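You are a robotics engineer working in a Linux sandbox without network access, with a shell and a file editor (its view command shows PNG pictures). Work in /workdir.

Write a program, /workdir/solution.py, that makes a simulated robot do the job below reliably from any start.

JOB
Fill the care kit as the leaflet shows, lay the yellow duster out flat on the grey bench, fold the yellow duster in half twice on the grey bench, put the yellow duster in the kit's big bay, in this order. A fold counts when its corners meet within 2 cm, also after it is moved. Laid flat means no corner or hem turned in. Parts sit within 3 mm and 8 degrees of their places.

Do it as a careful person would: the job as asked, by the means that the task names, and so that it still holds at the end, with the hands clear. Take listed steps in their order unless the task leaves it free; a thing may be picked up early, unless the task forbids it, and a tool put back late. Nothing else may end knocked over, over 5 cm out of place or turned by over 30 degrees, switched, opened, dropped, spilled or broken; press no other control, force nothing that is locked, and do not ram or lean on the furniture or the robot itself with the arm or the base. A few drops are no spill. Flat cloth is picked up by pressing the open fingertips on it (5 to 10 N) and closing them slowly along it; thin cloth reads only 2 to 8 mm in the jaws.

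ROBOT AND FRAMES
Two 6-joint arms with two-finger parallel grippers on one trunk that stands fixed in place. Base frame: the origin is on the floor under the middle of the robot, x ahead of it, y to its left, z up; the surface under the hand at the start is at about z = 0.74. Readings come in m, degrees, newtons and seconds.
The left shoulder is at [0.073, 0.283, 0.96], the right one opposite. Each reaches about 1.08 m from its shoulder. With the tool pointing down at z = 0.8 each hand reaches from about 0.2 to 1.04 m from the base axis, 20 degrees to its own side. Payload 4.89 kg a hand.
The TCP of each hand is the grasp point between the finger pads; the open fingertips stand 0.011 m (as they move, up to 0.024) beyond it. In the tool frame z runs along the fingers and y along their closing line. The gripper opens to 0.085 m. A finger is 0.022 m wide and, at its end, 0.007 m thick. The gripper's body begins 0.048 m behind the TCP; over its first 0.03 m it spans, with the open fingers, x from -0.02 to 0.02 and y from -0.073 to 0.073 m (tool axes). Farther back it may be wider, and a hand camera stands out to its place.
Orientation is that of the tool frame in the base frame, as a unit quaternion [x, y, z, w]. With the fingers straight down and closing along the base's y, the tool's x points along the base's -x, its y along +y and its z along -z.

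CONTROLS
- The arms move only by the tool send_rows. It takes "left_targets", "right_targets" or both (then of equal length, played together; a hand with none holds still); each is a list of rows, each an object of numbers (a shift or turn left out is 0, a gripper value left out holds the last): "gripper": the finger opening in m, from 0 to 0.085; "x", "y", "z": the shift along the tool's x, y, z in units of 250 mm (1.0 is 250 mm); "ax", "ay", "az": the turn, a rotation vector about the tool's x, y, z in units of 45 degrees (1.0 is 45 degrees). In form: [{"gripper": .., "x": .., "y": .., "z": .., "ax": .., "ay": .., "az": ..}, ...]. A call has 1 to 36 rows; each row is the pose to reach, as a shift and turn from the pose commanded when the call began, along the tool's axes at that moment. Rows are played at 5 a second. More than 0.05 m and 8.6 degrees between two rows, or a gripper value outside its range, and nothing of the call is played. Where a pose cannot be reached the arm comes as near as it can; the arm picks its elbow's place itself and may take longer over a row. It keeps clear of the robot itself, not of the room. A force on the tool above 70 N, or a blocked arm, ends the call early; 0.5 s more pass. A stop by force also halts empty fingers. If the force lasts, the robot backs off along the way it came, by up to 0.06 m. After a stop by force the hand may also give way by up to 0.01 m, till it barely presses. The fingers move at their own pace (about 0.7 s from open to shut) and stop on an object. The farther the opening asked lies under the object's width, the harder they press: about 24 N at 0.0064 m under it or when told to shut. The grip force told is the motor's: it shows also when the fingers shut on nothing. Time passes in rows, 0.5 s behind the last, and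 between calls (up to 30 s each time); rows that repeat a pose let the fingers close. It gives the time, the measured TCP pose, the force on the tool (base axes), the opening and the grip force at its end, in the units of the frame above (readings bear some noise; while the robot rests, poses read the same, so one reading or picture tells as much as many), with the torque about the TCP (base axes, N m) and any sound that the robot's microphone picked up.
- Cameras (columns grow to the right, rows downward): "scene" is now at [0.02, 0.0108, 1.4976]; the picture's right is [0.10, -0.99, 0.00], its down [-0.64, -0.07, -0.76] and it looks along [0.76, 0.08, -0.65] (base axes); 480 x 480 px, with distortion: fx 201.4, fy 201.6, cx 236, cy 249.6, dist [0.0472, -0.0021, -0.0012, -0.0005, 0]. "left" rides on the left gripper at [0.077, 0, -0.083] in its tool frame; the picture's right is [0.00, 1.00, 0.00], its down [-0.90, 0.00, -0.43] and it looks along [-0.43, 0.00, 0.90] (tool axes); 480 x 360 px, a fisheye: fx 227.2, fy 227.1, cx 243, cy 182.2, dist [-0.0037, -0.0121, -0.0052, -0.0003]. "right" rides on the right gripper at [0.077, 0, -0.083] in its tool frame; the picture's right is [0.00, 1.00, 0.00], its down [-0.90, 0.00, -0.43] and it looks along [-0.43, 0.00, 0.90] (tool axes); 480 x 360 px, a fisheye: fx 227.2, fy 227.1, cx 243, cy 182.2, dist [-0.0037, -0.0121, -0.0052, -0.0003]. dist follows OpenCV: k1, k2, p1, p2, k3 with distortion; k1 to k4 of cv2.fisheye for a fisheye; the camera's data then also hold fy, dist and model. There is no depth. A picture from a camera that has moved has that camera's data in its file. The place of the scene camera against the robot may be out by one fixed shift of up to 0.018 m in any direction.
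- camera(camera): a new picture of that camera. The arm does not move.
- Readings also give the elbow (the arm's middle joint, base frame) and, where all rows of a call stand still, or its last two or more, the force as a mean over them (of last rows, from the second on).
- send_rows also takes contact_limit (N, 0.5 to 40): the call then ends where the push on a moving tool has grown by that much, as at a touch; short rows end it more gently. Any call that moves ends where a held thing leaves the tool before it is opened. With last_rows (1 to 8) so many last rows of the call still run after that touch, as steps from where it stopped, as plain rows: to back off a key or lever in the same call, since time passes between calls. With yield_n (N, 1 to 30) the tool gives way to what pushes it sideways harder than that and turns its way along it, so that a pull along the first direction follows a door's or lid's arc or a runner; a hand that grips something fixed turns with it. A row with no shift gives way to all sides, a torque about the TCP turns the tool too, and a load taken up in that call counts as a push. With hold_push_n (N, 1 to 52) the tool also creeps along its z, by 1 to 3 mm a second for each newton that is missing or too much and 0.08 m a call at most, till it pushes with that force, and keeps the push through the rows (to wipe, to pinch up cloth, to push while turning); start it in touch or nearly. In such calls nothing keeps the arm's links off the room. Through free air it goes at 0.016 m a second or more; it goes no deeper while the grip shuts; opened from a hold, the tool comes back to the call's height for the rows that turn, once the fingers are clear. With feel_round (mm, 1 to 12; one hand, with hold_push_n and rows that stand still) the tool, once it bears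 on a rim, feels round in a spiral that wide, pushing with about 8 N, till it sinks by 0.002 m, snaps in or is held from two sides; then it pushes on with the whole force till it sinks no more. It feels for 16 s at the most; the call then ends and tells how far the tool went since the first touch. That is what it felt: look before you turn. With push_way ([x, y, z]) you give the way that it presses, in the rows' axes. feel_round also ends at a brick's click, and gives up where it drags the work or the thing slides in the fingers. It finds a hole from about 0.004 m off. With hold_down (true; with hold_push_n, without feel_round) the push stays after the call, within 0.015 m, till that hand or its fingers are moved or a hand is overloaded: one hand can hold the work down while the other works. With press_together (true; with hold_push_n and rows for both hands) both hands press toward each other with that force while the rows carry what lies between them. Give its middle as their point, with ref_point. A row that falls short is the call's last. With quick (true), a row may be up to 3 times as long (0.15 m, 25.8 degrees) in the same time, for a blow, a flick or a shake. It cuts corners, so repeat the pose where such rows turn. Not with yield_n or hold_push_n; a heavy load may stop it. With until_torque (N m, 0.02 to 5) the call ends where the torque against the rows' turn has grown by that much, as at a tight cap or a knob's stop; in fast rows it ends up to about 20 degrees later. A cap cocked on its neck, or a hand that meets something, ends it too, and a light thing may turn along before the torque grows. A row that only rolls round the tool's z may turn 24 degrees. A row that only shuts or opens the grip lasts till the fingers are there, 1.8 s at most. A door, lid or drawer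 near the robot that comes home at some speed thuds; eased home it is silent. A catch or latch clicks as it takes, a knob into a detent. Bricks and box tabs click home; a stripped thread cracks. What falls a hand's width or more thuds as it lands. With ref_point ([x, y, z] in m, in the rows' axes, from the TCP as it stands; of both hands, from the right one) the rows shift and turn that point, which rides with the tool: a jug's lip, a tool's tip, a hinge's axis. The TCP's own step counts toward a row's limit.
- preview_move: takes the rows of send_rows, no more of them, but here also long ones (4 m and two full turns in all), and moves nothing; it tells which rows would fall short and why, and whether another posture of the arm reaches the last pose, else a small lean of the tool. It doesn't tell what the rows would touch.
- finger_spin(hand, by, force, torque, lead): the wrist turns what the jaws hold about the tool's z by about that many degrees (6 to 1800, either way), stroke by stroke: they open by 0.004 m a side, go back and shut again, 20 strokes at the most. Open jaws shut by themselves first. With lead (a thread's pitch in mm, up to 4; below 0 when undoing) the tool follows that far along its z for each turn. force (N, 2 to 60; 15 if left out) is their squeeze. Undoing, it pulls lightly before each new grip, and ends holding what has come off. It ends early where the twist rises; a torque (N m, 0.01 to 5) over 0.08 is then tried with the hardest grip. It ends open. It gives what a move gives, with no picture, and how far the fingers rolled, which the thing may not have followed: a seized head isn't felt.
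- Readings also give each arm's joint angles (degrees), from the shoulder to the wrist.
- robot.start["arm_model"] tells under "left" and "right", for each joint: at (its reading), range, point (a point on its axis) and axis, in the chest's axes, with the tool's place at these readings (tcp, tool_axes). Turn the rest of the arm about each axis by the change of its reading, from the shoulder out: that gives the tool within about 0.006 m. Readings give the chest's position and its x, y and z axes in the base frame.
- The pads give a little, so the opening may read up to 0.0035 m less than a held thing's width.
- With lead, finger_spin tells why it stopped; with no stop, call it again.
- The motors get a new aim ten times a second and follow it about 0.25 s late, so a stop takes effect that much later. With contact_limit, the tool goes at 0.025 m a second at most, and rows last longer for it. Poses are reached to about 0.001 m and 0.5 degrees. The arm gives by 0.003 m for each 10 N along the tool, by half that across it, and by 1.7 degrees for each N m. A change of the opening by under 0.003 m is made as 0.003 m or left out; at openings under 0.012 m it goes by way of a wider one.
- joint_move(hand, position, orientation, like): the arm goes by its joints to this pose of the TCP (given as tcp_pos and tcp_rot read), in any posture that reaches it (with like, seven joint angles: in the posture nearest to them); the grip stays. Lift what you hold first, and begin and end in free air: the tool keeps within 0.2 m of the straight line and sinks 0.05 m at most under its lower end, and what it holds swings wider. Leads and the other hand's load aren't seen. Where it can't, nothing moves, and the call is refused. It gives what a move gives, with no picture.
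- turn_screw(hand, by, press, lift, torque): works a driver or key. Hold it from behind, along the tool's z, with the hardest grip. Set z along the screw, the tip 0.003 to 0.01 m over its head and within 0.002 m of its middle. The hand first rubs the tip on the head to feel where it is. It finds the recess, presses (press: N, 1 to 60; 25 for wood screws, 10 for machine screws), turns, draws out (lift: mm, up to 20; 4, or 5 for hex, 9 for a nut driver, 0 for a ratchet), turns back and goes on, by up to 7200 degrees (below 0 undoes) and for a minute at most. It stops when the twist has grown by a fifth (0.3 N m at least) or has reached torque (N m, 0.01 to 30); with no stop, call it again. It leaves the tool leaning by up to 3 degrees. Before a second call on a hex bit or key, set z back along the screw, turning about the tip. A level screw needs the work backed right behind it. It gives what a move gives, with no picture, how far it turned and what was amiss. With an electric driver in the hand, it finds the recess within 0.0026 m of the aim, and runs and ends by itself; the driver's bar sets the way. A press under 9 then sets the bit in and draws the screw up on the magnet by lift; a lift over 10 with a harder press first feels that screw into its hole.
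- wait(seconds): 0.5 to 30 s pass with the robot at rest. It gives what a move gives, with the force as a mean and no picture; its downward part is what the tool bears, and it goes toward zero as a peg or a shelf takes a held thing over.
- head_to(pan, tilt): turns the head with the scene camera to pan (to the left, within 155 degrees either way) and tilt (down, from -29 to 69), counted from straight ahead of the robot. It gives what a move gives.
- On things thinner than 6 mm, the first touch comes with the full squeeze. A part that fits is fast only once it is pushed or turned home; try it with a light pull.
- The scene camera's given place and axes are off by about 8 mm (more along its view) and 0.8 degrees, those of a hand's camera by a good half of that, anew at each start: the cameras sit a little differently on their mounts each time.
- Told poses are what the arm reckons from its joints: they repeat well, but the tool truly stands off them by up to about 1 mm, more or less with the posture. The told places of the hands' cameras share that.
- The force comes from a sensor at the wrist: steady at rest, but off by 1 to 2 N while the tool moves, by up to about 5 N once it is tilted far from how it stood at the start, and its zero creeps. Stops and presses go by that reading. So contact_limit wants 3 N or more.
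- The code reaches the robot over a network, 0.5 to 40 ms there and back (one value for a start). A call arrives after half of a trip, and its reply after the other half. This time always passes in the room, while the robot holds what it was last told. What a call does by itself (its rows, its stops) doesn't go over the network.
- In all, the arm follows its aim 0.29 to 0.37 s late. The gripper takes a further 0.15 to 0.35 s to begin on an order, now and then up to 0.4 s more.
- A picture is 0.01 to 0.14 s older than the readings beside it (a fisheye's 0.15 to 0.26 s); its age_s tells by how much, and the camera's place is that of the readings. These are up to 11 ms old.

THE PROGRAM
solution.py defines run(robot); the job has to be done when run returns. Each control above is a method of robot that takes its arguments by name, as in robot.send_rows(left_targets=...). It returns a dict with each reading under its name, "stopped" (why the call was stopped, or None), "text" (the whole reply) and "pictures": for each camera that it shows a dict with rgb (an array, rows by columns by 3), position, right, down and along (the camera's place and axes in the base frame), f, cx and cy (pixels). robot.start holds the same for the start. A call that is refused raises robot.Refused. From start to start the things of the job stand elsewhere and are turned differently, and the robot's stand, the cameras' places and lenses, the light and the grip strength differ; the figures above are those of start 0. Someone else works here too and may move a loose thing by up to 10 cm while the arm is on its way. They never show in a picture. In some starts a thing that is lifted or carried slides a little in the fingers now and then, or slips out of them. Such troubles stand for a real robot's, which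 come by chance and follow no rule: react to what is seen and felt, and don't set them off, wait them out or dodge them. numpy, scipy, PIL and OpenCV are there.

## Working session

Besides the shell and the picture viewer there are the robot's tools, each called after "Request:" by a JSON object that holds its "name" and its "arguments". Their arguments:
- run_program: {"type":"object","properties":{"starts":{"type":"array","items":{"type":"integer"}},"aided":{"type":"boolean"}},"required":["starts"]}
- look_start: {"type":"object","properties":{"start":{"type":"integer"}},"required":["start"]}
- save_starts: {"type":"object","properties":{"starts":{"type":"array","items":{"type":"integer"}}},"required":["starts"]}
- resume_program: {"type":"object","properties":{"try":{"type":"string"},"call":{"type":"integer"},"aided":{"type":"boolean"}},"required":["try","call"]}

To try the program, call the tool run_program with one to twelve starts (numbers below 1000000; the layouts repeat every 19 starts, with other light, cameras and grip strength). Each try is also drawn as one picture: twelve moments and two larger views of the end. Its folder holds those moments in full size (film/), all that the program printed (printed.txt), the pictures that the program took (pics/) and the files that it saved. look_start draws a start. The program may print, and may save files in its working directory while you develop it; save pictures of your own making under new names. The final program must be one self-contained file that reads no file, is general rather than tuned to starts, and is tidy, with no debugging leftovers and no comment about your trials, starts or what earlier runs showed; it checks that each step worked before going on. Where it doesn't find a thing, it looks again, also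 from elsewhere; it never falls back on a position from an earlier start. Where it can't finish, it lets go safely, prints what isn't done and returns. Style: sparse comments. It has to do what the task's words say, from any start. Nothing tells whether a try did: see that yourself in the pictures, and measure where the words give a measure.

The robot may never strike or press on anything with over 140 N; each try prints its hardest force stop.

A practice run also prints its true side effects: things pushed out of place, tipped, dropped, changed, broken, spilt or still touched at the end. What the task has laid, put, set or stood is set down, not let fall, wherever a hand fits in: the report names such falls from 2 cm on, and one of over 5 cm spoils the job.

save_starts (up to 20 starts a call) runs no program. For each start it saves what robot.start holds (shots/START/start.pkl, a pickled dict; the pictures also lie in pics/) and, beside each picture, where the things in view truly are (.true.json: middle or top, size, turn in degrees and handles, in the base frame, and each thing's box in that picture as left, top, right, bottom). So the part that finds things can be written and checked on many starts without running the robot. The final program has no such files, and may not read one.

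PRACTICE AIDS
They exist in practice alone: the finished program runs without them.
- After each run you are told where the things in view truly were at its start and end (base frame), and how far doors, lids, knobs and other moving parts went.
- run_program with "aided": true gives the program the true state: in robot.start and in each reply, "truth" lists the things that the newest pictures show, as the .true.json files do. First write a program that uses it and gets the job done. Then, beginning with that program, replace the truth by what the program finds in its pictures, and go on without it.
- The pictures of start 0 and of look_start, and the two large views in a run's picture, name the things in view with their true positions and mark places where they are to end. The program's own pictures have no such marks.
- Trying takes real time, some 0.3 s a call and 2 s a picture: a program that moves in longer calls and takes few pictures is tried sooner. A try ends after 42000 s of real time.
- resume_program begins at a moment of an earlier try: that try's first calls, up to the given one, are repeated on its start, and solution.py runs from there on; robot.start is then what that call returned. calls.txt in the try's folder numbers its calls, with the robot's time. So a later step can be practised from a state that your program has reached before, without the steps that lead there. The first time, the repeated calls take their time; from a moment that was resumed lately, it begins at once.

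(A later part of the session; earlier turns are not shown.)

```bash
cd /workdir && cat runs/024_start21/log.txt | cut -c1-260 | head -70
```

```text
Traceback (most recent call last):
  File "/workdir/dev/dbg.py", line 7, in run
    try: f(robot)
         ~^^^^^^^
  File "solution.py", line 1267, in run
    spy=SPY[0]=Spy(robot); rig=Rig(spy); scene=Scene(rig); scene.survey(); Kit(scene).fill(); say('KIT DONE')
                                                           ~~~~~~~~~~~~^^
  File "solution.py", line 1249, in g
    r=f(self,*a,**k)
  File "solution.py", line 765, in survey
    views = [rig.look(arm) for arm in rig.arms]
             ~~~~~~~~^^^^^
  File "solution.py", line 370, in look
    arm.read(reply)
    ~~~~~~~~^^^^^^^
  File "solution.py", line 236, in read
    self.tcp = np.array(reply[self.side + "_tcp_pos"], float)
                        ~~~~~^^^^^^^^^^^^^^^^^^^^^^^^
KeyError: 'left_tcp_pos'
```

```bash
cd /workdir && ls -la . src dev && wc -l src/*.py && cat src/a_base.py
```

```text
.:
total 100
drwxr-xr-x  9 agent agent  4096 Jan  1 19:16 .
drwxr-xr-x 22 root  root   4096 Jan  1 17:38 ..
drwxr-xr-x  2 agent agent  4096 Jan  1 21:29 __pycache__
drwxr-xr-x  3 agent agent  4096 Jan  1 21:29 dev
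drwxr-xr-x  2 agent agent  4096 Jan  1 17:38 pics
drwxr-xr-x 50 agent agent  4096 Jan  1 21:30 runs
drwxr-xr-x 21 agent agent  4096 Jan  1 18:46 shots
-rw-r--r--  1 agent agent 63605 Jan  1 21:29 solution.py
drwxr-xr-x  2 agent agent  4096 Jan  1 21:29 src
drwxr-xr-x  3 agent agent  4096 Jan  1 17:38 start0

dev:
total 6284
drwxr-xr-x 3 agent agent    4096 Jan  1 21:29 .
drwxr-xr-x 9 agent agent    4096 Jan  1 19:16 ..
drwxr-xr-x 2 agent agent    4096 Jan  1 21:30 __pycache__
-rw-r--r-- 1 agent agent 1991706 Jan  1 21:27 a.png
-rw-r--r-- 1 agent agent 2814145 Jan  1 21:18 b.png
-rw-r--r-- 1 agent agent    1606 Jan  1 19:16 c_old.py
-rw-r--r-- 1 agent agent 1497893 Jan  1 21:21 col.pkl
-rw-r--r-- 1 agent agent    2131 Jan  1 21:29 dbg.py
-rw-r--r-- 1 agent agent    3976 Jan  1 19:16 exp1.py
-rw-r--r-- 1 agent agent     932 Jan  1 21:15 exp10.py
-rw-r--r-- 1 agent agent     133 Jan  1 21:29 exp11.py
-rw-r--r-- 1 agent agent    1631 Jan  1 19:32 exp2.py
-rw-r--r-- 1 agent agent    2902 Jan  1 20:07 exp3.py
-rw-r--r-- 1 agent agent    1527 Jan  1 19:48 exp4.py
-rw-r--r-- 1 agent agent    3018 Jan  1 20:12 exp5.py
-rw-r--r-- 1 agent agent    2467 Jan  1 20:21 exp6.py
-rw-r--r-- 1 agent agent    4401 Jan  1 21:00 exp7.py
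-rw-r--r-- 1 agent agent    2864 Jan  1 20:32 exp8.py
-rw-r--r-- 1 agent agent    3034 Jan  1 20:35 exp9.py
-rw-r--r-- 1 agent agent    2145 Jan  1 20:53 expc.py
-rw-r--r-- 1 agent agent   11858 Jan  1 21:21 fit023.pkl
-rw-r--r-- 1 agent agent    2556 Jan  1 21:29 kitlog.py
-rw-r--r-- 1 agent agent    5895 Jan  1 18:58 lib0.py
-rwxr-xr-x 1 agent agent     336 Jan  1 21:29 mk.sh
-rwxr-xr-x 1 agent agent     162 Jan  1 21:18 nth.sh
-rw-r--r-- 1 agent agent    2363 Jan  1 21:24 off.py
-rw-r--r-- 1 agent agent     754 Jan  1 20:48 sheet.py
-rw-r--r-- 1 agent agent    1001 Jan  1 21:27 t.py
-rw-r--r-- 1 agent agent     216 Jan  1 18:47 tr.py

src:
total 88
drwxr-xr-x 2 agent agent  4096 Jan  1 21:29 .
drwxr-xr-x 9 agent agent  4096 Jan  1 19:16 ..
-rw-r--r-- 1 agent agent 16781 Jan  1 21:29 a_base.py
-rw-r--r-- 1 agent agent  4626 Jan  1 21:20 b1_fit.py
-rw-r--r-- 1 agent agent  9355 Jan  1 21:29 b2_parts.py
-rw-r--r-- 1 agent agent  4923 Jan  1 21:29 b3_tray.py
-rw-r--r-- 1 agent agent  8455 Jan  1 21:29 b4_scene.py
-rw-r--r-- 1 agent agent 16729 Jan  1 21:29 b5_kit.py
  371 src/a_base.py
   79 src/b1_fit.py
  179 src/b2_parts.py
  115 src/b3_tray.py
  153 src/b4_scene.py
  338 src/b5_kit.py
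 1235 total
"""Fills the care kit, then spreads the duster, folds it twice and lays it in the big bay."""
import itertools

import cv2
import numpy as np
from scipy.optimize import least_squares
from scipy.spatial.transform import Rotation

BENCH = 0.74
UP = np.array([0.0, 0.0, 1.0])
OPEN = 0.085
CORNERS = np.array(list(itertools.product((-1, 1), repeat=3)))


class Trouble(Exception):
    """A step did not go as planned."""


class Lost(Exception):
    """A thing of the job cannot be found any more."""


# ---------------------------------------------------------------- geometry

def unit(v):
    v = np.asarray(v, float)
    return v / (np.linalg.norm(v, axis=-1, keepdims=True) + 1e-12)


def norm(v):
    return np.linalg.norm(v, axis=-1)


def at(xy, z):
    return np.array([xy[0], xy[1], z], float)


def heading(v):
    return float(np.degrees(np.arctan2(v[1], v[0])))


def toward(degrees):
    return np.array([np.cos(np.radians(degrees)), np.sin(np.radians(degrees)), 0.0])


def wrap(degrees, period=360):
    return (degrees + period / 2) % period - period / 2


def turn(axis, degrees):
    return Rotation.from_rotvec(unit(axis) * np.radians(degrees)).as_matrix()


def rotvec(R):
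    return Rotation.from_matrix(R).as_rotvec()


def down(yaw=0.0, pitch=0.0):
    """Tool pointing down; at yaw 0 it closes along y, and pitch tips the fingers away from the camera."""
    return turn(UP, yaw) @ turn([0, 1, 0], 180 - pitch)


def fingertip(opening):
    """How far the fingertips stand beyond the TCP."""
    return 0.0571 * np.sqrt(1 - ((opening / 2 - 0.0048) / 0.0571) ** 2) - 0.0322


def hand_boxes(opening):
    """Boxes (middles, half sizes) that fill the gripper, in the tool frame."""
    half, tip = opening / 2, fingertip(opening)
    finger = [(0.011, half, half + 0.0075, tip - 0.038, tip),
              (0.011, half, half + 0.015, tip - 0.045, tip - 0.018),
              (0.02, half - 0.004, half + 0.031, tip - 0.075, tip - 0.04),
              (0.02, 0, 0.05 + 0.55 * half, -0.11, -0.062)]
    boxes = [([-x, a, near], [x, b, far]) for x, *ys, near, far in finger for a, b in (ys, (-ys[1], -ys[0]))]
    boxes += [([-0.032, -0.04, -0.1], [0.032, 0.04, -0.07]), ([-0.045, -0.045, -0.3], [0.045, 0.045, -0.1]),
              ([0.03, -0.025, -0.125], [0.1, 0.025, -0.07])]
    low, high = np.array(boxes).transpose(1, 0, 2)
    return (low + high) / 2, (high - low) / 2


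# ---------------------------------------------------------------- cameras

# From shade to glare: the logarithms of brightness, red over green and green over blue, against the bench's grey.
COLOURS = {
    "cream": [(0.4, 0.05, 0.13), (0.6, 0.02, 0.1), (0.85, -0.07, -0.04)],
    "white": [(0.5, 0.02, 0.03), (0.9, -0.08, -0.08)],
    "orange": [(-0.9, 0.62, 0.75), (-0.2, 0.45, 1.15), (0.2, 0.27, 1.0), (0.5, 0.08, 0.5)],
    "brown": [(-1.3, 0.3, 0.22), (-0.7, 0.58, 0.42), (0.1, 0.34, 0.38)],
    "black": [(-1.7, 0.06, 0.02), (-0.55, 0.08, 0.03)],
    "tan": [(-0.7, 0.27, 0.33), (-0.1, 0.25, 0.37), (0.3, 0.14, 0.27), (0.6, 0.02, 0.18)],
    "steel": [(-0.5, 0.03, 0.06), (0.35, 0.02, 0.06)],
    "bristle": [(-1.4, 0.1, 0.07), (-0.5, 0.16, 0.13), (0.1, 0.13, 0.14)],
    "green": [(-0.9, -0.5, 0.35), (0, -0.88, 0.38), (0.3, -0.5, 0.22), (0.6, -0.25, 0.08)],
    "olive": [(-0.9, 0.03, 0.16), (0.05, 0.03, 0.17)],
    "red": [(-0.9, 0.8, 0.15), (-0.2, 1.2, 0.2), (0.2, 0.7, 0.08), (0.55, 0.3, 0)],
    "amber": [(-0.8, 0.65, 0.45), (-0.3, 0.65, 0.9), (0.1, 0.4, 0.9), (0.4, 0.2, 0.35)],
    "grey": [(-0.9, 0, 0), (0.3, 0, 0)],
}


def pick(image, uv):
    """The image's values at these pixels; 0 outside it."""
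    flat = np.asarray(uv, np.float32).reshape(-1, 2)
    padded = np.resize(flat, (len(flat) // 1024 + 1, 1024, 2)) if len(flat) else np.zeros((1, 1, 2), np.float32)
    values = cv2.remap(image, padded, None, cv2.INTER_LINEAR).reshape(-1, *image.shape[2:])
    return values[:len(flat)].reshape(*np.shape(uv)[:-1], *image.shape[2:])


class View:
    """A picture of a hand's fisheye camera; mount is a correction of the camera's place, in its own axes."""

    def __init__(self, picture, hand, mount):
        self.rgb = np.asarray(picture["rgb"])
        u, _, v = np.linalg.svd(np.array([picture["right"], picture["down"], picture["along"]], float).T)
        self.told = np.array(picture["position"], float), u @ v
        self.focal = np.array([picture["f"], picture["fy"]])
        self.middle = np.array([picture["cx"], picture["cy"]])
        self.k = np.array(picture["dist"], float)
        self.hand = hand
        self.remount(mount)
        self.clear = self.unhidden()
        self.colour = self.balanced()
        self.tint = np.log(self.colour + 0.12) @ np.float32([[1 / 3, 1, 0], [1 / 3, -1, 1], [1 / 3, 0, -1]])
        self.matches = {}

    def unhidden(self):
        """1 where the picture shows the room, 0 on the gripper and at the rim."""
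        p, R, opening = self.hand
        clear = np.zeros(self.rgb.shape[:2], np.uint8)
        cv2.circle(clear, tuple(self.middle.astype(int).tolist()), int(self.focal[0]), 1, -1)
        for middle, size in list(zip(*hand_boxes(opening)))[:-2]:
            box = p + (middle + CORNERS * (size + 0.002)) @ R.T
            cv2.fillConvexPoly(clear, cv2.convexHull(self.project(box).astype(np.int32)), 0)
        clear[[0, -1]] = clear[:, [0, -1]] = 0
        return cv2.erode(clear, np.ones((3, 3))).astype(np.float32)

    def balanced(self):
        """The picture in units of the bench's grey."""
        rgb = self.rgb.astype(np.float32)
        pixels = cv2.blur(rgb, (5, 5))[self.clear > 0][::7]
        pixels = pixels[(pixels.max(1) > 35) & (pixels.max(1) < 190)] + 1
        grey = np.ones(3)
        for tolerance in (0.25, 0.15, 0.1):
            tint = pixels / grey
            spread = np.ptp(tint, axis=1) / tint.max(1)
            grey = np.median(pixels[spread <= max(tolerance, np.percentile(spread, 5))], 0)
        return (rgb / grey).astype(np.float32)

    def match(self, name):
        """Near 1 where the picture has this colour."""
        if name not in self.matches:
            scale = np.float32([0.16, 0.05, 0.06]) + np.float32([0, 0.1, 0.12]) * np.abs(COLOURS[name]).max(0)
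            keys, tint = np.float32(COLOURS[name] / scale), np.float32(self.tint / scale)
            far = np.inf
            for a, b in zip(keys, keys[1:]):
                share = np.clip((tint - a) @ (b - a) / ((b - a) @ (b - a)), 0, 1)
                far = np.minimum(far, ((tint - a - share[..., None] * (b - a)) ** 2).sum(-1))
            self.matches[name] = np.exp(-0.5 * far)
        return self.matches[name]

    def yellow(self):
        """From 0 to 1 as a pixel goes from the bench's, the wood's or a part's colour to the duster's."""
        _, red, yellow = np.moveaxis(cv2.GaussianBlur(self.tint, (0, 0), 0.7), -1, 0)
        return np.clip((yellow - 2 * red - 0.12) / 0.2, 0, 1) * (red > -0.25)

    def remount(self, mount):
        p, R = self.told
        self.p = p + R @ mount[:3]
        self.R = R @ Rotation.from_rotvec(mount[3:]).as_matrix()

    def project(self, points):
        q = (np.asarray(points, float) - self.p) @ self.R
        r = norm(q[..., :2]) + 1e-12
        angle = np.minimum(np.arctan2(r, q[..., 2]), 1.5)
        bent = angle * np.polyval([*self.k[::-1], 1], angle ** 2)
        return q[..., :2] * (bent / r)[..., None] * self.focal + self.middle

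    def sample(self, image, points):
        return pick(image, self.project(points))


class Grid:
    """A level raster: rows run along x, columns along y."""

    def __init__(self, low, high, cell):
        self.low, self.cell = np.array(low[:2], float), cell
        self.shape = tuple(np.ceil((np.array(high[:2]) - self.low) / cell).astype(int))
        self.xy = self.low + cell * np.stack(np.indices(self.shape), -1)

    def points(self, z):
        return np.dstack([self.xy, np.full(self.shape, z)])

    def place(self, index):
        return self.low + self.cell * np.asarray(index, float)

    def mosaic(self, views, images, z=BENCH):
        """The images laid on this level, each where its camera is the nearest; and how well a cell is seen."""
        points = self.points(z)
        weights = np.array([(view.sample(view.clear, points) > 0.99) * (0.4 / norm(points - view.p)) ** 8
                            for view in views])
        total = sum(w * view.sample(image, points) for w, view, image in zip(weights, views, images))
        return total / (weights.sum(0) + 1e-9), weights.sum(0)

    def peaks(self, score, count, apart):
        score, found = score.copy(), []
        while len(found) < count and score.max() > 0:
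            found.append(self.place(np.unravel_index(np.argmax(score), score.shape)))
            score[norm(self.xy - found[-1]) < apart] = 0
        return found


# ---------------------------------------------------------------- arms

class Arm:
    def __init__(self, side, start):
        self.side = side
        model = start["arm_model"][side]
        joints = np.array(model["point"])
        normal = np.array(model["axis"][1])
        planar = joints - np.outer(joints @ normal, normal)
        self.base = joints[0] + np.array(start["chest position"])
        self.links = norm(planar[3] - planar[1]), norm(planar[4] - planar[3])
        self.span = sum(self.links)
        along = np.array(model["axis"][6])
        self.wrist = abs((joints[6] - joints[5]) @ model["axis"][5])
        self.offset = (np.array(model["tcp"]) - joints[0]) @ normal
        self.length = abs((np.array(model["tcp"]) - joints[5]) @ along)
        self.sign = np.sign(self.base[1])
        self.mount = np.zeros(6)
        self.grip = OPEN
        self.read(start)
        self.p, self.R = self.tcp, self.axes

    def read(self, reply):
        self.tcp = np.array(reply[self.side + "_tcp_pos"], float)
        self.axes = Rotation.from_quat(reply[self.side + "_tcp_rot"]).as_matrix()
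        self.force = np.array(reply.get(self.side + "_mean force", reply[self.side + "_contact_force"]), float)
        self.width = float(reply[self.side + "_gripper_width"])

    def wrist_joints(self, p, R):
        """Where the wrist's last and first joint are for this pose, and the normal of the arm's plane."""
        last = p - R[:, 2] * self.length
        d = last - self.base
        normal = toward(heading(d) + 90 - np.degrees(np.arcsin(np.clip(self.offset / norm(d[:2]), -1, 1))))
        return last, last - self.wrist * unit(np.cross(R[:, 2], normal)) - self.offset * normal, normal

    def reaches(self, p, R, spare=0.015):
        _, first, normal = self.wrist_joints(p, R)
        return (0.22 < norm(first - self.base) < self.span - spare and abs(R[:, 2] @ normal) < 0.92
                and abs(self.roll(p, R)) < 168)

    def roll(self, p, R):
        normal = self.wrist_joints(p, R)[2]
        return heading([normal @ R[:, 1], -normal @ R[:, 0]])

    def between(self, start, goal):
        """The turn that it takes, and the poses on the way; the wrist rolls the way that its range allows."""
        (p, R), (q, S) = start[:2], goal[:2]
        axis = np.cross(R[:, 2], S[:, 2])
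        tilt = heading([R[:, 2] @ S[:, 2], norm(axis)])
        spin = heading((S[:, 0] @ turn(axis, tilt) @ R)[:2])
        spin += 360 * round((self.roll(p, R) - self.roll(q, S) - spin) / 360)
        return np.hypot(tilt, spin), lambda s: (p + s * (q - p), turn(axis, s * tilt) @ R @ turn(UP, s * spin))

    def leaning(self, p, R, spare=0.02):
        """R, tipped away from the shoulder as far as it takes to reach p."""
        axis = np.cross(p - self.base, UP)
        for degrees in range(0, 65, 2):
            if norm(self.wrist_joints(p, turn(axis, degrees) @ R)[1] - self.base) < self.span - spare:
                break
        return turn(axis, degrees) @ R

    def balls(self, p, R):
        """Balls (middle, radius) that fill the arm at this pose."""
        last, first, normal = self.wrist_joints(p, R)
        side = np.sign(self.offset) * normal
        upper, fore = self.links
        d = min(norm(first - self.base), self.span)
        ahead = (upper ** 2 - fore ** 2 + d ** 2) / (2 * d)
        way = unit(first - self.base)
        elbow = self.base + ahead * way + np.sqrt(max(upper ** 2 - ahead ** 2, 0)) * unit(UP - way * way[2])
        knee = first + self.offset * normal
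        x, y, z = R.T
        limbs = [(self.base + 0.138 * side, elbow + 0.138 * side, 0.065), (elbow, elbow + 0.16 * side, 0.065),
                 (elbow, first, 0.045), (first - 0.02 * side, knee, 0.042),
                 (knee + 0.02 * unit(knee - last), last, 0.042), (last - 0.02 * z, p - 0.1 * z, 0.042),
                 (p - 0.06 * z - 0.055 * y, p - 0.06 * z + 0.055 * y, 0.02), (p - 0.083 * z + 0.075 * x, p - 0.1 * z, 0.025),
                 (p - 0.06 * z, p + 0.01 * z, 0.018)]
        return (np.concatenate([np.linspace(a, b, 9) for a, b, _ in limbs]),
                np.repeat([radius for *_, radius in limbs], 9))

    def row(self, p, R, grip):
        shift = self.R.T @ (p - self.p) / 0.25
        spin = np.degrees(rotvec(self.R.T @ R)) / 45
        return dict(zip(("x", "y", "z", "ax", "ay", "az", "gripper"), map(float, [*shift, *spin, grip])))


class Rig:
    """Both arms and the cameras, in base coordinates."""

    def __init__(self, robot):
        self.robot = robot
        self.left, self.right = Arm("left", robot.start), Arm("right", robot.start)
        self.arms = self.left, self.right

    def other(self, arm):
        return self.right if arm is self.left else self.left

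    def gap(self, poses):
        """The room between the arms at these poses; an arm left out stays where it is."""
        (a, ra), (b, rb) = (arm.balls(*poses.get(arm, (arm.p, arm.R))[:2]) for arm in self.arms)
        return (norm(a[:, None] - b) - ra[:, None] - rb).min()

    def play(self, rows, **options):
        """Plays rows of (place, axes, opening) for each arm; tells why they were stopped, if they were."""
        count = len(next(iter(rows.values())))
        for first in range(0, count, 36):
            part = {arm: r[first:first + 36] for arm, r in rows.items()}
            targets = {arm.side + "_targets": [arm.row(*row) for row in r] for arm, r in part.items()}
            reply = self.robot.send_rows(**targets, **options)
            stopped = reply["stopped"]
            for arm in self.arms:
                arm.read(reply)
            for arm, r in part.items():
                arm.p, arm.R, arm.grip = r[-1]
                astray = norm(arm.tcp - arm.p) > 0.012 or norm(rotvec(arm.R.T @ arm.axes)) > 0.08
                rested = len(r) > 2 and norm(r[-1][0] - r[-3][0]) < 1e-6 and norm(arm.force) < 4
                if stopped or astray or rested or "hold_push_n" in options:
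                    arm.p, arm.R = arm.tcp, arm.axes
                if astray and not options:
                    stopped = stopped or "the %s hand fell short" % arm.side
            if stopped:
                return stopped
        return None

    def move(self, routes, speed=0.2, rest=0, **options):
        """Leads each arm through its waypoints (place, axes, opening); what is left out stays as it is."""
        last = {arm: (arm.p, arm.R, arm.grip) for arm in routes}
        rows = {arm: [] for arm in routes}
        for k in range(max(map(len, routes.values()))):
            goal = {}
            for arm, route in routes.items():
                given = (*route[k], None, None)[:3] if k < len(route) else (None,) * 3
                goal[arm] = tuple(old if new is None else new for old, new in zip(last[arm], given))
            ways = {arm: arm.between(last[arm], goal[arm]) for arm in routes}
            steps = max(max(5 * norm(goal[arm][0] - last[arm][0]) / speed, ways[arm][0] / 8) for arm in routes)
            steps = max(1, int(np.ceil(steps - 1e-6)))
            for arm in routes:
                rows[arm] += [(*ways[arm][1](s), goal[arm][2]) for s in np.arange(1, steps + 1) / steps]
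            last = goal
        stopped = self.play({arm: r + r[-1:] * rest for arm, r in rows.items()}, **options)
        if stopped and not options:
            raise Trouble(stopped)
        return stopped

    def go(self, arm, p=None, R=None, grip=None, **options):
        return self.move({arm: [(p, R, grip)]}, **options)

    def settle(self, *arms):
        """Rests, then takes the measured poses as the commanded ones."""
        reply = self.robot.wait(seconds=0.5)
        for arm in self.arms:
            arm.read(reply)
        for arm in arms:
            arm.p, arm.R = arm.tcp, arm.axes

    def look(self, arm):
        reply = self.robot.camera(camera=arm.side)
        arm.read(reply)
        return View(reply["pictures"][arm.side], (arm.tcp, arm.axes, arm.width), arm.mount)
```

```bash
cd /workdir && cat src/b1_fit.py src/b2_parts.py
```

```text
# ---------------------------------------------------------------- fitting models to pictures

def edge_offsets(view, points, tangents, reach):
    """For points on edges: the pixels to the edge in the picture, their change per metre, and the edge's strength."""
    uv = view.project(points)
    change = (view.project(points[:, None] + 1e-4 * np.eye(3)) - uv[:, None]) / 1e-4
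    along = unit(np.einsum("nk,nkj->nj", tangents, change))
    across = along[:, ::-1] * [1, -1]
    slope = np.einsum("nkj,nj->nk", change, across)
    steps = np.arange(-14, 14.1, 0.5)
    line = uv[:, None] + steps[:, None] * across[:, None]
    profile = np.sqrt(sum(pick(view.colour, line + s * along[:, None]) for s in (-1, 0, 1)) / 3)
    jump = profile[:, 4:] - profile[:, :-4]
    strength = np.hypot(0.6 * jump.mean(-1), norm(jump - jump.mean(-1, keepdims=True)))
    before, here, after = strength[:, :-2], strength[:, 1:-1], strength[:, 2:]
    steps = steps[3:-3]
    window = 0.8 + reach * norm(slope)
    peaks = ((here >= before) & (here > after)) * np.sqrt(here) * np.exp(-0.5 * (steps / window[:, None]) ** 2)
    best = np.arange(len(uv)), peaks.argmax(1)
    offset = steps[best[1]] + 0.25 * (before - after)[best] / np.minimum((before - 2 * here + after)[best], -1e-6)
    seen = pick(view.clear, uv) * pick(view.clear, uv + offset[:, None] * across) > 0.99
    return offset, slope, here[best] * seen * (peaks[best] > 0), seen


def fit(things, views, others=(), reaches=(0.005, 0.004, 0.003, 0.002, 0.001, 0.001), mount=None):
    """Moves the things (and the camera's mount, if given) until their edges lie on those in the views."""
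    size = 6 * len(things) + 6
    priors = [thing.prior() for thing in things]
    for reach in reaches:
        rows, offsets, weights, owners = [], [], [], []
        for view, (k, thing) in itertools.product(views, enumerate(things)):
            points, tangents = thing.edges(view.p)
            for other in (*things, *others):
                shown = ~other.hides(points, view.p)
                points, tangents = points[shown], tangents[shown]
            offset, slope, strength, seen = edge_offsets(view, points, tangents, reach)
            row = np.zeros((len(points), size))
            row[:, 6 * k:6 * k + 6] = np.hstack([slope, np.cross(points - thing.p, slope)])
            if mount is not None:
                row[:, -6:] = -np.hstack([slope @ view.R, np.cross(points - view.p, slope) @ view.R])
            rows.append(row[seen])
            offsets.append(offset[seen])
            weights.append(np.clip(strength[seen] / 0.06 - 0.25, 0, 1))
            owners.append(np.full(seen.sum(), k))
        rows, offsets, weights, owners = map(np.concatenate, (rows, offsets, weights, owners))
        stiffness, pull = np.zeros((size, size)), np.zeros(size)
        for k, (thing, (p, R, matrix)) in enumerate(zip(things, priors)):
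            stiffness[6 * k:6 * k + 6, 6 * k:6 * k + 6] = matrix
            pull[6 * k:6 * k + 6] = matrix @ np.hstack([p - thing.p, rotvec(R @ thing.R.T)])
        stiffness[-6:, -6:] = np.diag(np.array([0.002, 0.002, 0.003, 0.005, 0.005, 0.005]) ** -2)
        pull[-6:] = 0 if mount is None else -stiffness[-6:, -6:] @ mount
        step = np.zeros(size)
        for scale in np.geomspace(1200 * reach, 0.4 + 250 * reach, 5):
            weighted = rows.T * weights / (1 + ((offsets - rows @ step) / scale) ** 2) ** 2
            step = np.linalg.solve(weighted @ rows + stiffness, weighted @ offsets + pull)
        for k, thing in enumerate(things):
            thing.p = thing.p + step[6 * k:6 * k + 3]
            thing.R = Rotation.from_rotvec(step[6 * k + 3:6 * k + 6]).as_matrix() @ thing.R
            thing.seen = int((owners == k).sum())
            thing.sharp = (weights * (abs(offsets - rows @ step) < 1.1))[owners == k].sum() / (thing.seen + 5)
        if mount is not None:
            mount += step[-6:]
            for view in views:
                view.remount(mount)


def ring(radius, spacing=0.003):
    angles = np.linspace(0, 2 * np.pi, max(8, int(2 * np.pi * radius / spacing)), endpoint=False)
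    return np.stack([np.cos(angles), np.sin(angles), 0 * angles], -1)


def rectangle(low, high, spacing=0.008):
    """Points and tangents along a level rectangle's sides."""
    corners = np.array([at(low, 0), [high[0], low[1], 0], at(high, 0), [low[0], high[1], 0]])
    sides = [(np.linspace(a, b, int(norm(b - a) / spacing))[1:-1], unit(b - a))
             for a, b in zip(corners, np.roll(corners, -1, 0))]
    return np.vstack([p for p, _ in sides]), np.vstack([np.tile(t, (len(p), 1)) for p, t in sides])


# ---------------------------------------------------------------- the parts

def stick(colour):
    return [(0, 7, colour), (0.9, 7.8, colour), (64, 7.8, colour), (70, 4.9, colour)]


def tin(colour):
    return [(0, 24, "olive"), (24, 24.3, colour), (24.1, 25, colour), (34.5, 25.2, colour), (36, 24.4, colour)]


# Rings from foot to top: height and radius in mm, and the colour from there upward.
SHAPES = {
    "cream stick": stick("cream"), "orange stick": stick("orange"),
    "brown stick": stick("brown"), "black stick": stick("black"),
    "brush": [(0, 11.3, "tan"), (33, 11.5, "tan"), (40.5, 12.8, "steel"), (53, 12.6, "bristle"),
              (74, 14.4, "bristle"), (80, 12.8, "bristle")],
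    "green tin": tin("green"), "red tin": tin("red"),
    "bottle": [(0, 16.6, "amber"), (20.5, 17.1, "cream"), (51.5, 17.1, "amber"), (55.5, 16.8, "amber"),
               (67, 9, "amber"), (69.5, 9, "white"), (69.6, 10.6, "white"), (84, 10.5, "white")],
}
SURE, LIKELY = 0.45, 0.3


def frame(axis):
    """Axes whose z is this one."""
    x = unit(np.cross([0, 1, 0] if abs(axis[1]) < 0.8 else [1, 0, 0], axis))
    return np.column_stack([x, np.cross(axis, x), axis])


class Part:
    """A round part: p is its middle, and its axis points to its top."""

    def __init__(self, name, p, axis=UP):
        self.name, self.p, self.R = name, np.array(p, float), frame(unit(axis))
        z, r, colours = zip(*SHAPES[name])
        self.height, self.radius = z[-1] / 1000, max(r) / 1000
        self.z = np.array([0, *z, z[-1]]) / 1000 - self.height / 2
        self.r = np.array([0, *r, 0]) / 1000
        self.colours = [colours[0], *colours]
        self.lengths = np.hypot(np.diff(self.z), np.diff(self.r))
        self.normals = np.column_stack([np.diff(self.z), -np.diff(self.r)]) / self.lengths[:, None]
        tilt = 0.05 if self.radius > 0.02 else 0.003
        self.slack = np.diag(np.array([0.02, 0.02, 0.001, tilt, tilt, 0.1]) ** -2)

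    @property
    def axis(self):
        return self.R[:, 2]

    def prior(self):
        return self.p, self.R, self.slack

    def facing(self, eye):
        """Axes turned toward the eye, and the eye's distance from the axis and height along it."""
        height = (eye - self.p) @ self.axis
        out = eye - self.p - height * self.axis
        x = unit(out + 1e-9 * self.R[:, 0])
        return np.column_stack([x, np.cross(self.axis, x), self.axis]), norm(out), height

    def edges(self, eye):
        """Points and tangents of the outline and the colour borders, as seen from the eye."""
        R, distance, height = self.facing(eye)
        points, tangents = [], []

        def shows(k, cos):
            return self.normals[k, 0] * (distance * cos - self.r[k]) + self.normals[k, 1] * (height - self.z[k])

        for k in range(1, len(self.lengths)):
            circle = ring(self.r[k])
            below, above = shows(k - 1, circle[:, 0]), shows(k, circle[:, 0])
            border = self.colours[k - 1] != self.colours[k]
            circle = circle[(below * above < 0) | (border & (np.maximum(below, above) > 0))]
            points.append(circle * self.r[k] + self.z[k] * UP)
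            tangents.append(np.cross(UP, circle))
            if shows(k, 1) * shows(k, -1) < 0:
                cos = shows(k, 0) / (shows(k, 0) - shows(k, 1))
                count = int(self.lengths[k] * np.sqrt(1 - (height / np.hypot(distance, height)) ** 2) / 0.002)
                for side in (-1, 1):
                    way = np.array([cos, side * np.sqrt(1 - cos ** 2), 0])
                    a, b = (way * self.r[j] + self.z[j] * UP for j in (k, k + 1))
                    points.append(a + np.outer((np.arange(count) + 0.5) / max(count, 1), b - a))
                    tangents.append(np.tile(unit(b - a), (count, 1)))
        return self.p + np.vstack(points) @ R.T, np.vstack(tangents) @ R.T

    def moved(self, shift, spin=np.eye(3)):
        return Part(self.name, self.p + shift, spin @ self.axis)

    def distance(self, points):
        q = (points - self.p) @ self.R
        return norm(np.maximum(np.stack([norm(q[..., :2]) - self.radius, abs(q[..., 2]) - self.height / 2], -1), 0))

    def rims(self):
        """Points round its foot, its widest part and its top."""
        rings = [ring(1, 0.4) * self.r[k] + self.z[k] * UP for k in (1, np.argmax(self.r), -2)]
        return self.p + np.vstack(rings) @ self.R.T

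    def hides(self, points, eye):
        """Which points the part covers."""
        way = unit(eye - points)
        nearest = ((self.p - points) * way).sum(1)
        near = (norm(points + nearest[:, None] * way - self.p) < 0.047) & (nearest > -0.047)
        t = np.maximum(nearest[near, None] + np.linspace(-0.045, 0.045, 19), 0)
        q = (points[near, None] + t[..., None] * way[near, None] - self.p) @ self.R
        inside = norm(q[..., :2]) < np.interp(q[..., 2], self.z[1:-1], self.r[1:-1]) - 0.0007
        near[near] = (inside & (abs(q[..., 2]) < self.height / 2 - 0.0007)).any(1)
        return near

    def skin(self, spacing=0.005):
        """Points over the surface, their normals and their colours."""
        points, normals, colours = [], [], []
        for k, length in enumerate(self.lengths):
            count = round(length / spacing)
            for s in (np.arange(count) + 0.5) / max(count, 1):
                r, z = (v[k] + s * (v[k + 1] - v[k]) for v in (self.r, self.z))
                circle = ring(r, spacing)
                points.append(circle * r + z * UP)
                normals.append(circle * self.normals[k, 0] + UP * self.normals[k, 1])
                colours += [self.colours[k]] * len(circle)
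        return self.p + np.vstack(points) @ self.R.T, np.vstack(normals) @ self.R.T, np.array(colours)

    def likeness(self, views, places, axes, others=()):
        """How well the pictures' colours suit the part, for each of these places and axes."""
        points, normals, colours = self.skin(0.007)
        frames = np.array([frame(axis) @ self.R.T for axis in axes]).transpose(0, 2, 1)
        points, normals = np.array(places)[:, None] + (points - self.p) @ frames, normals @ frames
        hits, areas = ({colour: 0 for colour in set(colours)} for _ in range(2))
        for view in views:
            uv = view.project(points)
            area = np.maximum((unit(view.p - points) * normals).sum(-1) - 0.2, 0) * pick(view.clear, uv)
            for other in (self, *others) if len(places) == 1 else ():
                area[0] *= ~other.hides(points[0] + 0.001 * normals[0], view.p)
            for colour in hits:
                own = colours == colour
                hits[colour] += (pick(view.match(colour), uv[:, own]) * area[:, own]).sum(1)
                areas[colour] += area[:, own].sum(1)
        shares = {colour: np.sqrt(areas[colour]) * (0.3 if colour in ("steel", "olive") else 1) for colour in hits}
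        return sum(shares[c] * hits[c] / (areas[c] + 0.3) for c in hits) / (sum(shares.values()) + 0.2)

    def settle(self, views, others=(), reaches=(0.004, 0.003, 0.002, 0.001)):
        """Fits the part to the views; gives a mark from 0 to 1 for the match."""
        fit([self], views, others, reaches)
        self.mark = self.sharp ** 2 * min(1, self.likeness(views, [self.p], [self.axis], others)[0] / 0.5) ** 0.6
        return self.mark


def search(name, views, grid, others=(), level=BENCH + 0.004):
    """The best match for this part, standing or lying at about this level."""
    model = Part(name, [0, 0, 0])
    height, radius = model.height, model.radius
    telling = [np.max([view.match(c) for c in set(model.colours) - {"steel", "white"}], 0) for view in views]

    def spots(*heights):
        total = count = 0
        for (view, image), z in itertools.product(zip(views, telling), heights):
            uv = view.project(grid.points(level + z))
            clear = pick(view.clear, uv) * (norm(grid.points(level) - view.p) < 0.6)
            inner, outer = (cv2.GaussianBlur(pick(image, uv), (0, 0), s * radius / grid.cell) for s in (0.45, 1.5))
            total, count = total + (inner - outer) * clear, count + clear
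        return grid.peaks(total / (count + 0.7 * len(heights)), 4, 0.03)

    standing = [(at(xy + shift, level + height / 2), sign * UP) for xy in spots(0.3 * height, 0.6 * height, 0.9 * height)
                for shift in 0.003 * np.array([(0, 0), (1, 0), (0, 1), (-1, 0), (0, -1)])
                for sign in ((1, -1) if radius > 0.02 else (1,))]
    lying = [(at(xy, level + radius) + shift * height * toward(way), toward(way)) for xy in spots(radius)
             for way in range(0, 360, 15) for shift in (-0.3, -0.15, 0, 0.15, 0.3)]
    found = []
    for poses in filter(None, (standing, lying)):
        marks, tried = model.likeness(views, *zip(*poses)), []
        for k in np.argsort(-marks):
            p, axis = poses[k]
            if marks[k] < max(0.2, 0.6 * marks.max()) or len(tried) == 4:
                break
            if all(norm(p - q) > 0.018 or axis @ a < 0.5 for q, a in tried):
                tried.append(poses[k])
                found.append(Part(name, p, axis))
                found[-1].settle(views, others, (0.006, 0.004, 0.003, 0.002, 0.001))
    found = [part for part in found if all(norm(part.p - other.p) > 0.014 for other in others)]
    return sorted(found, key=lambda part: -part.mark)
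```

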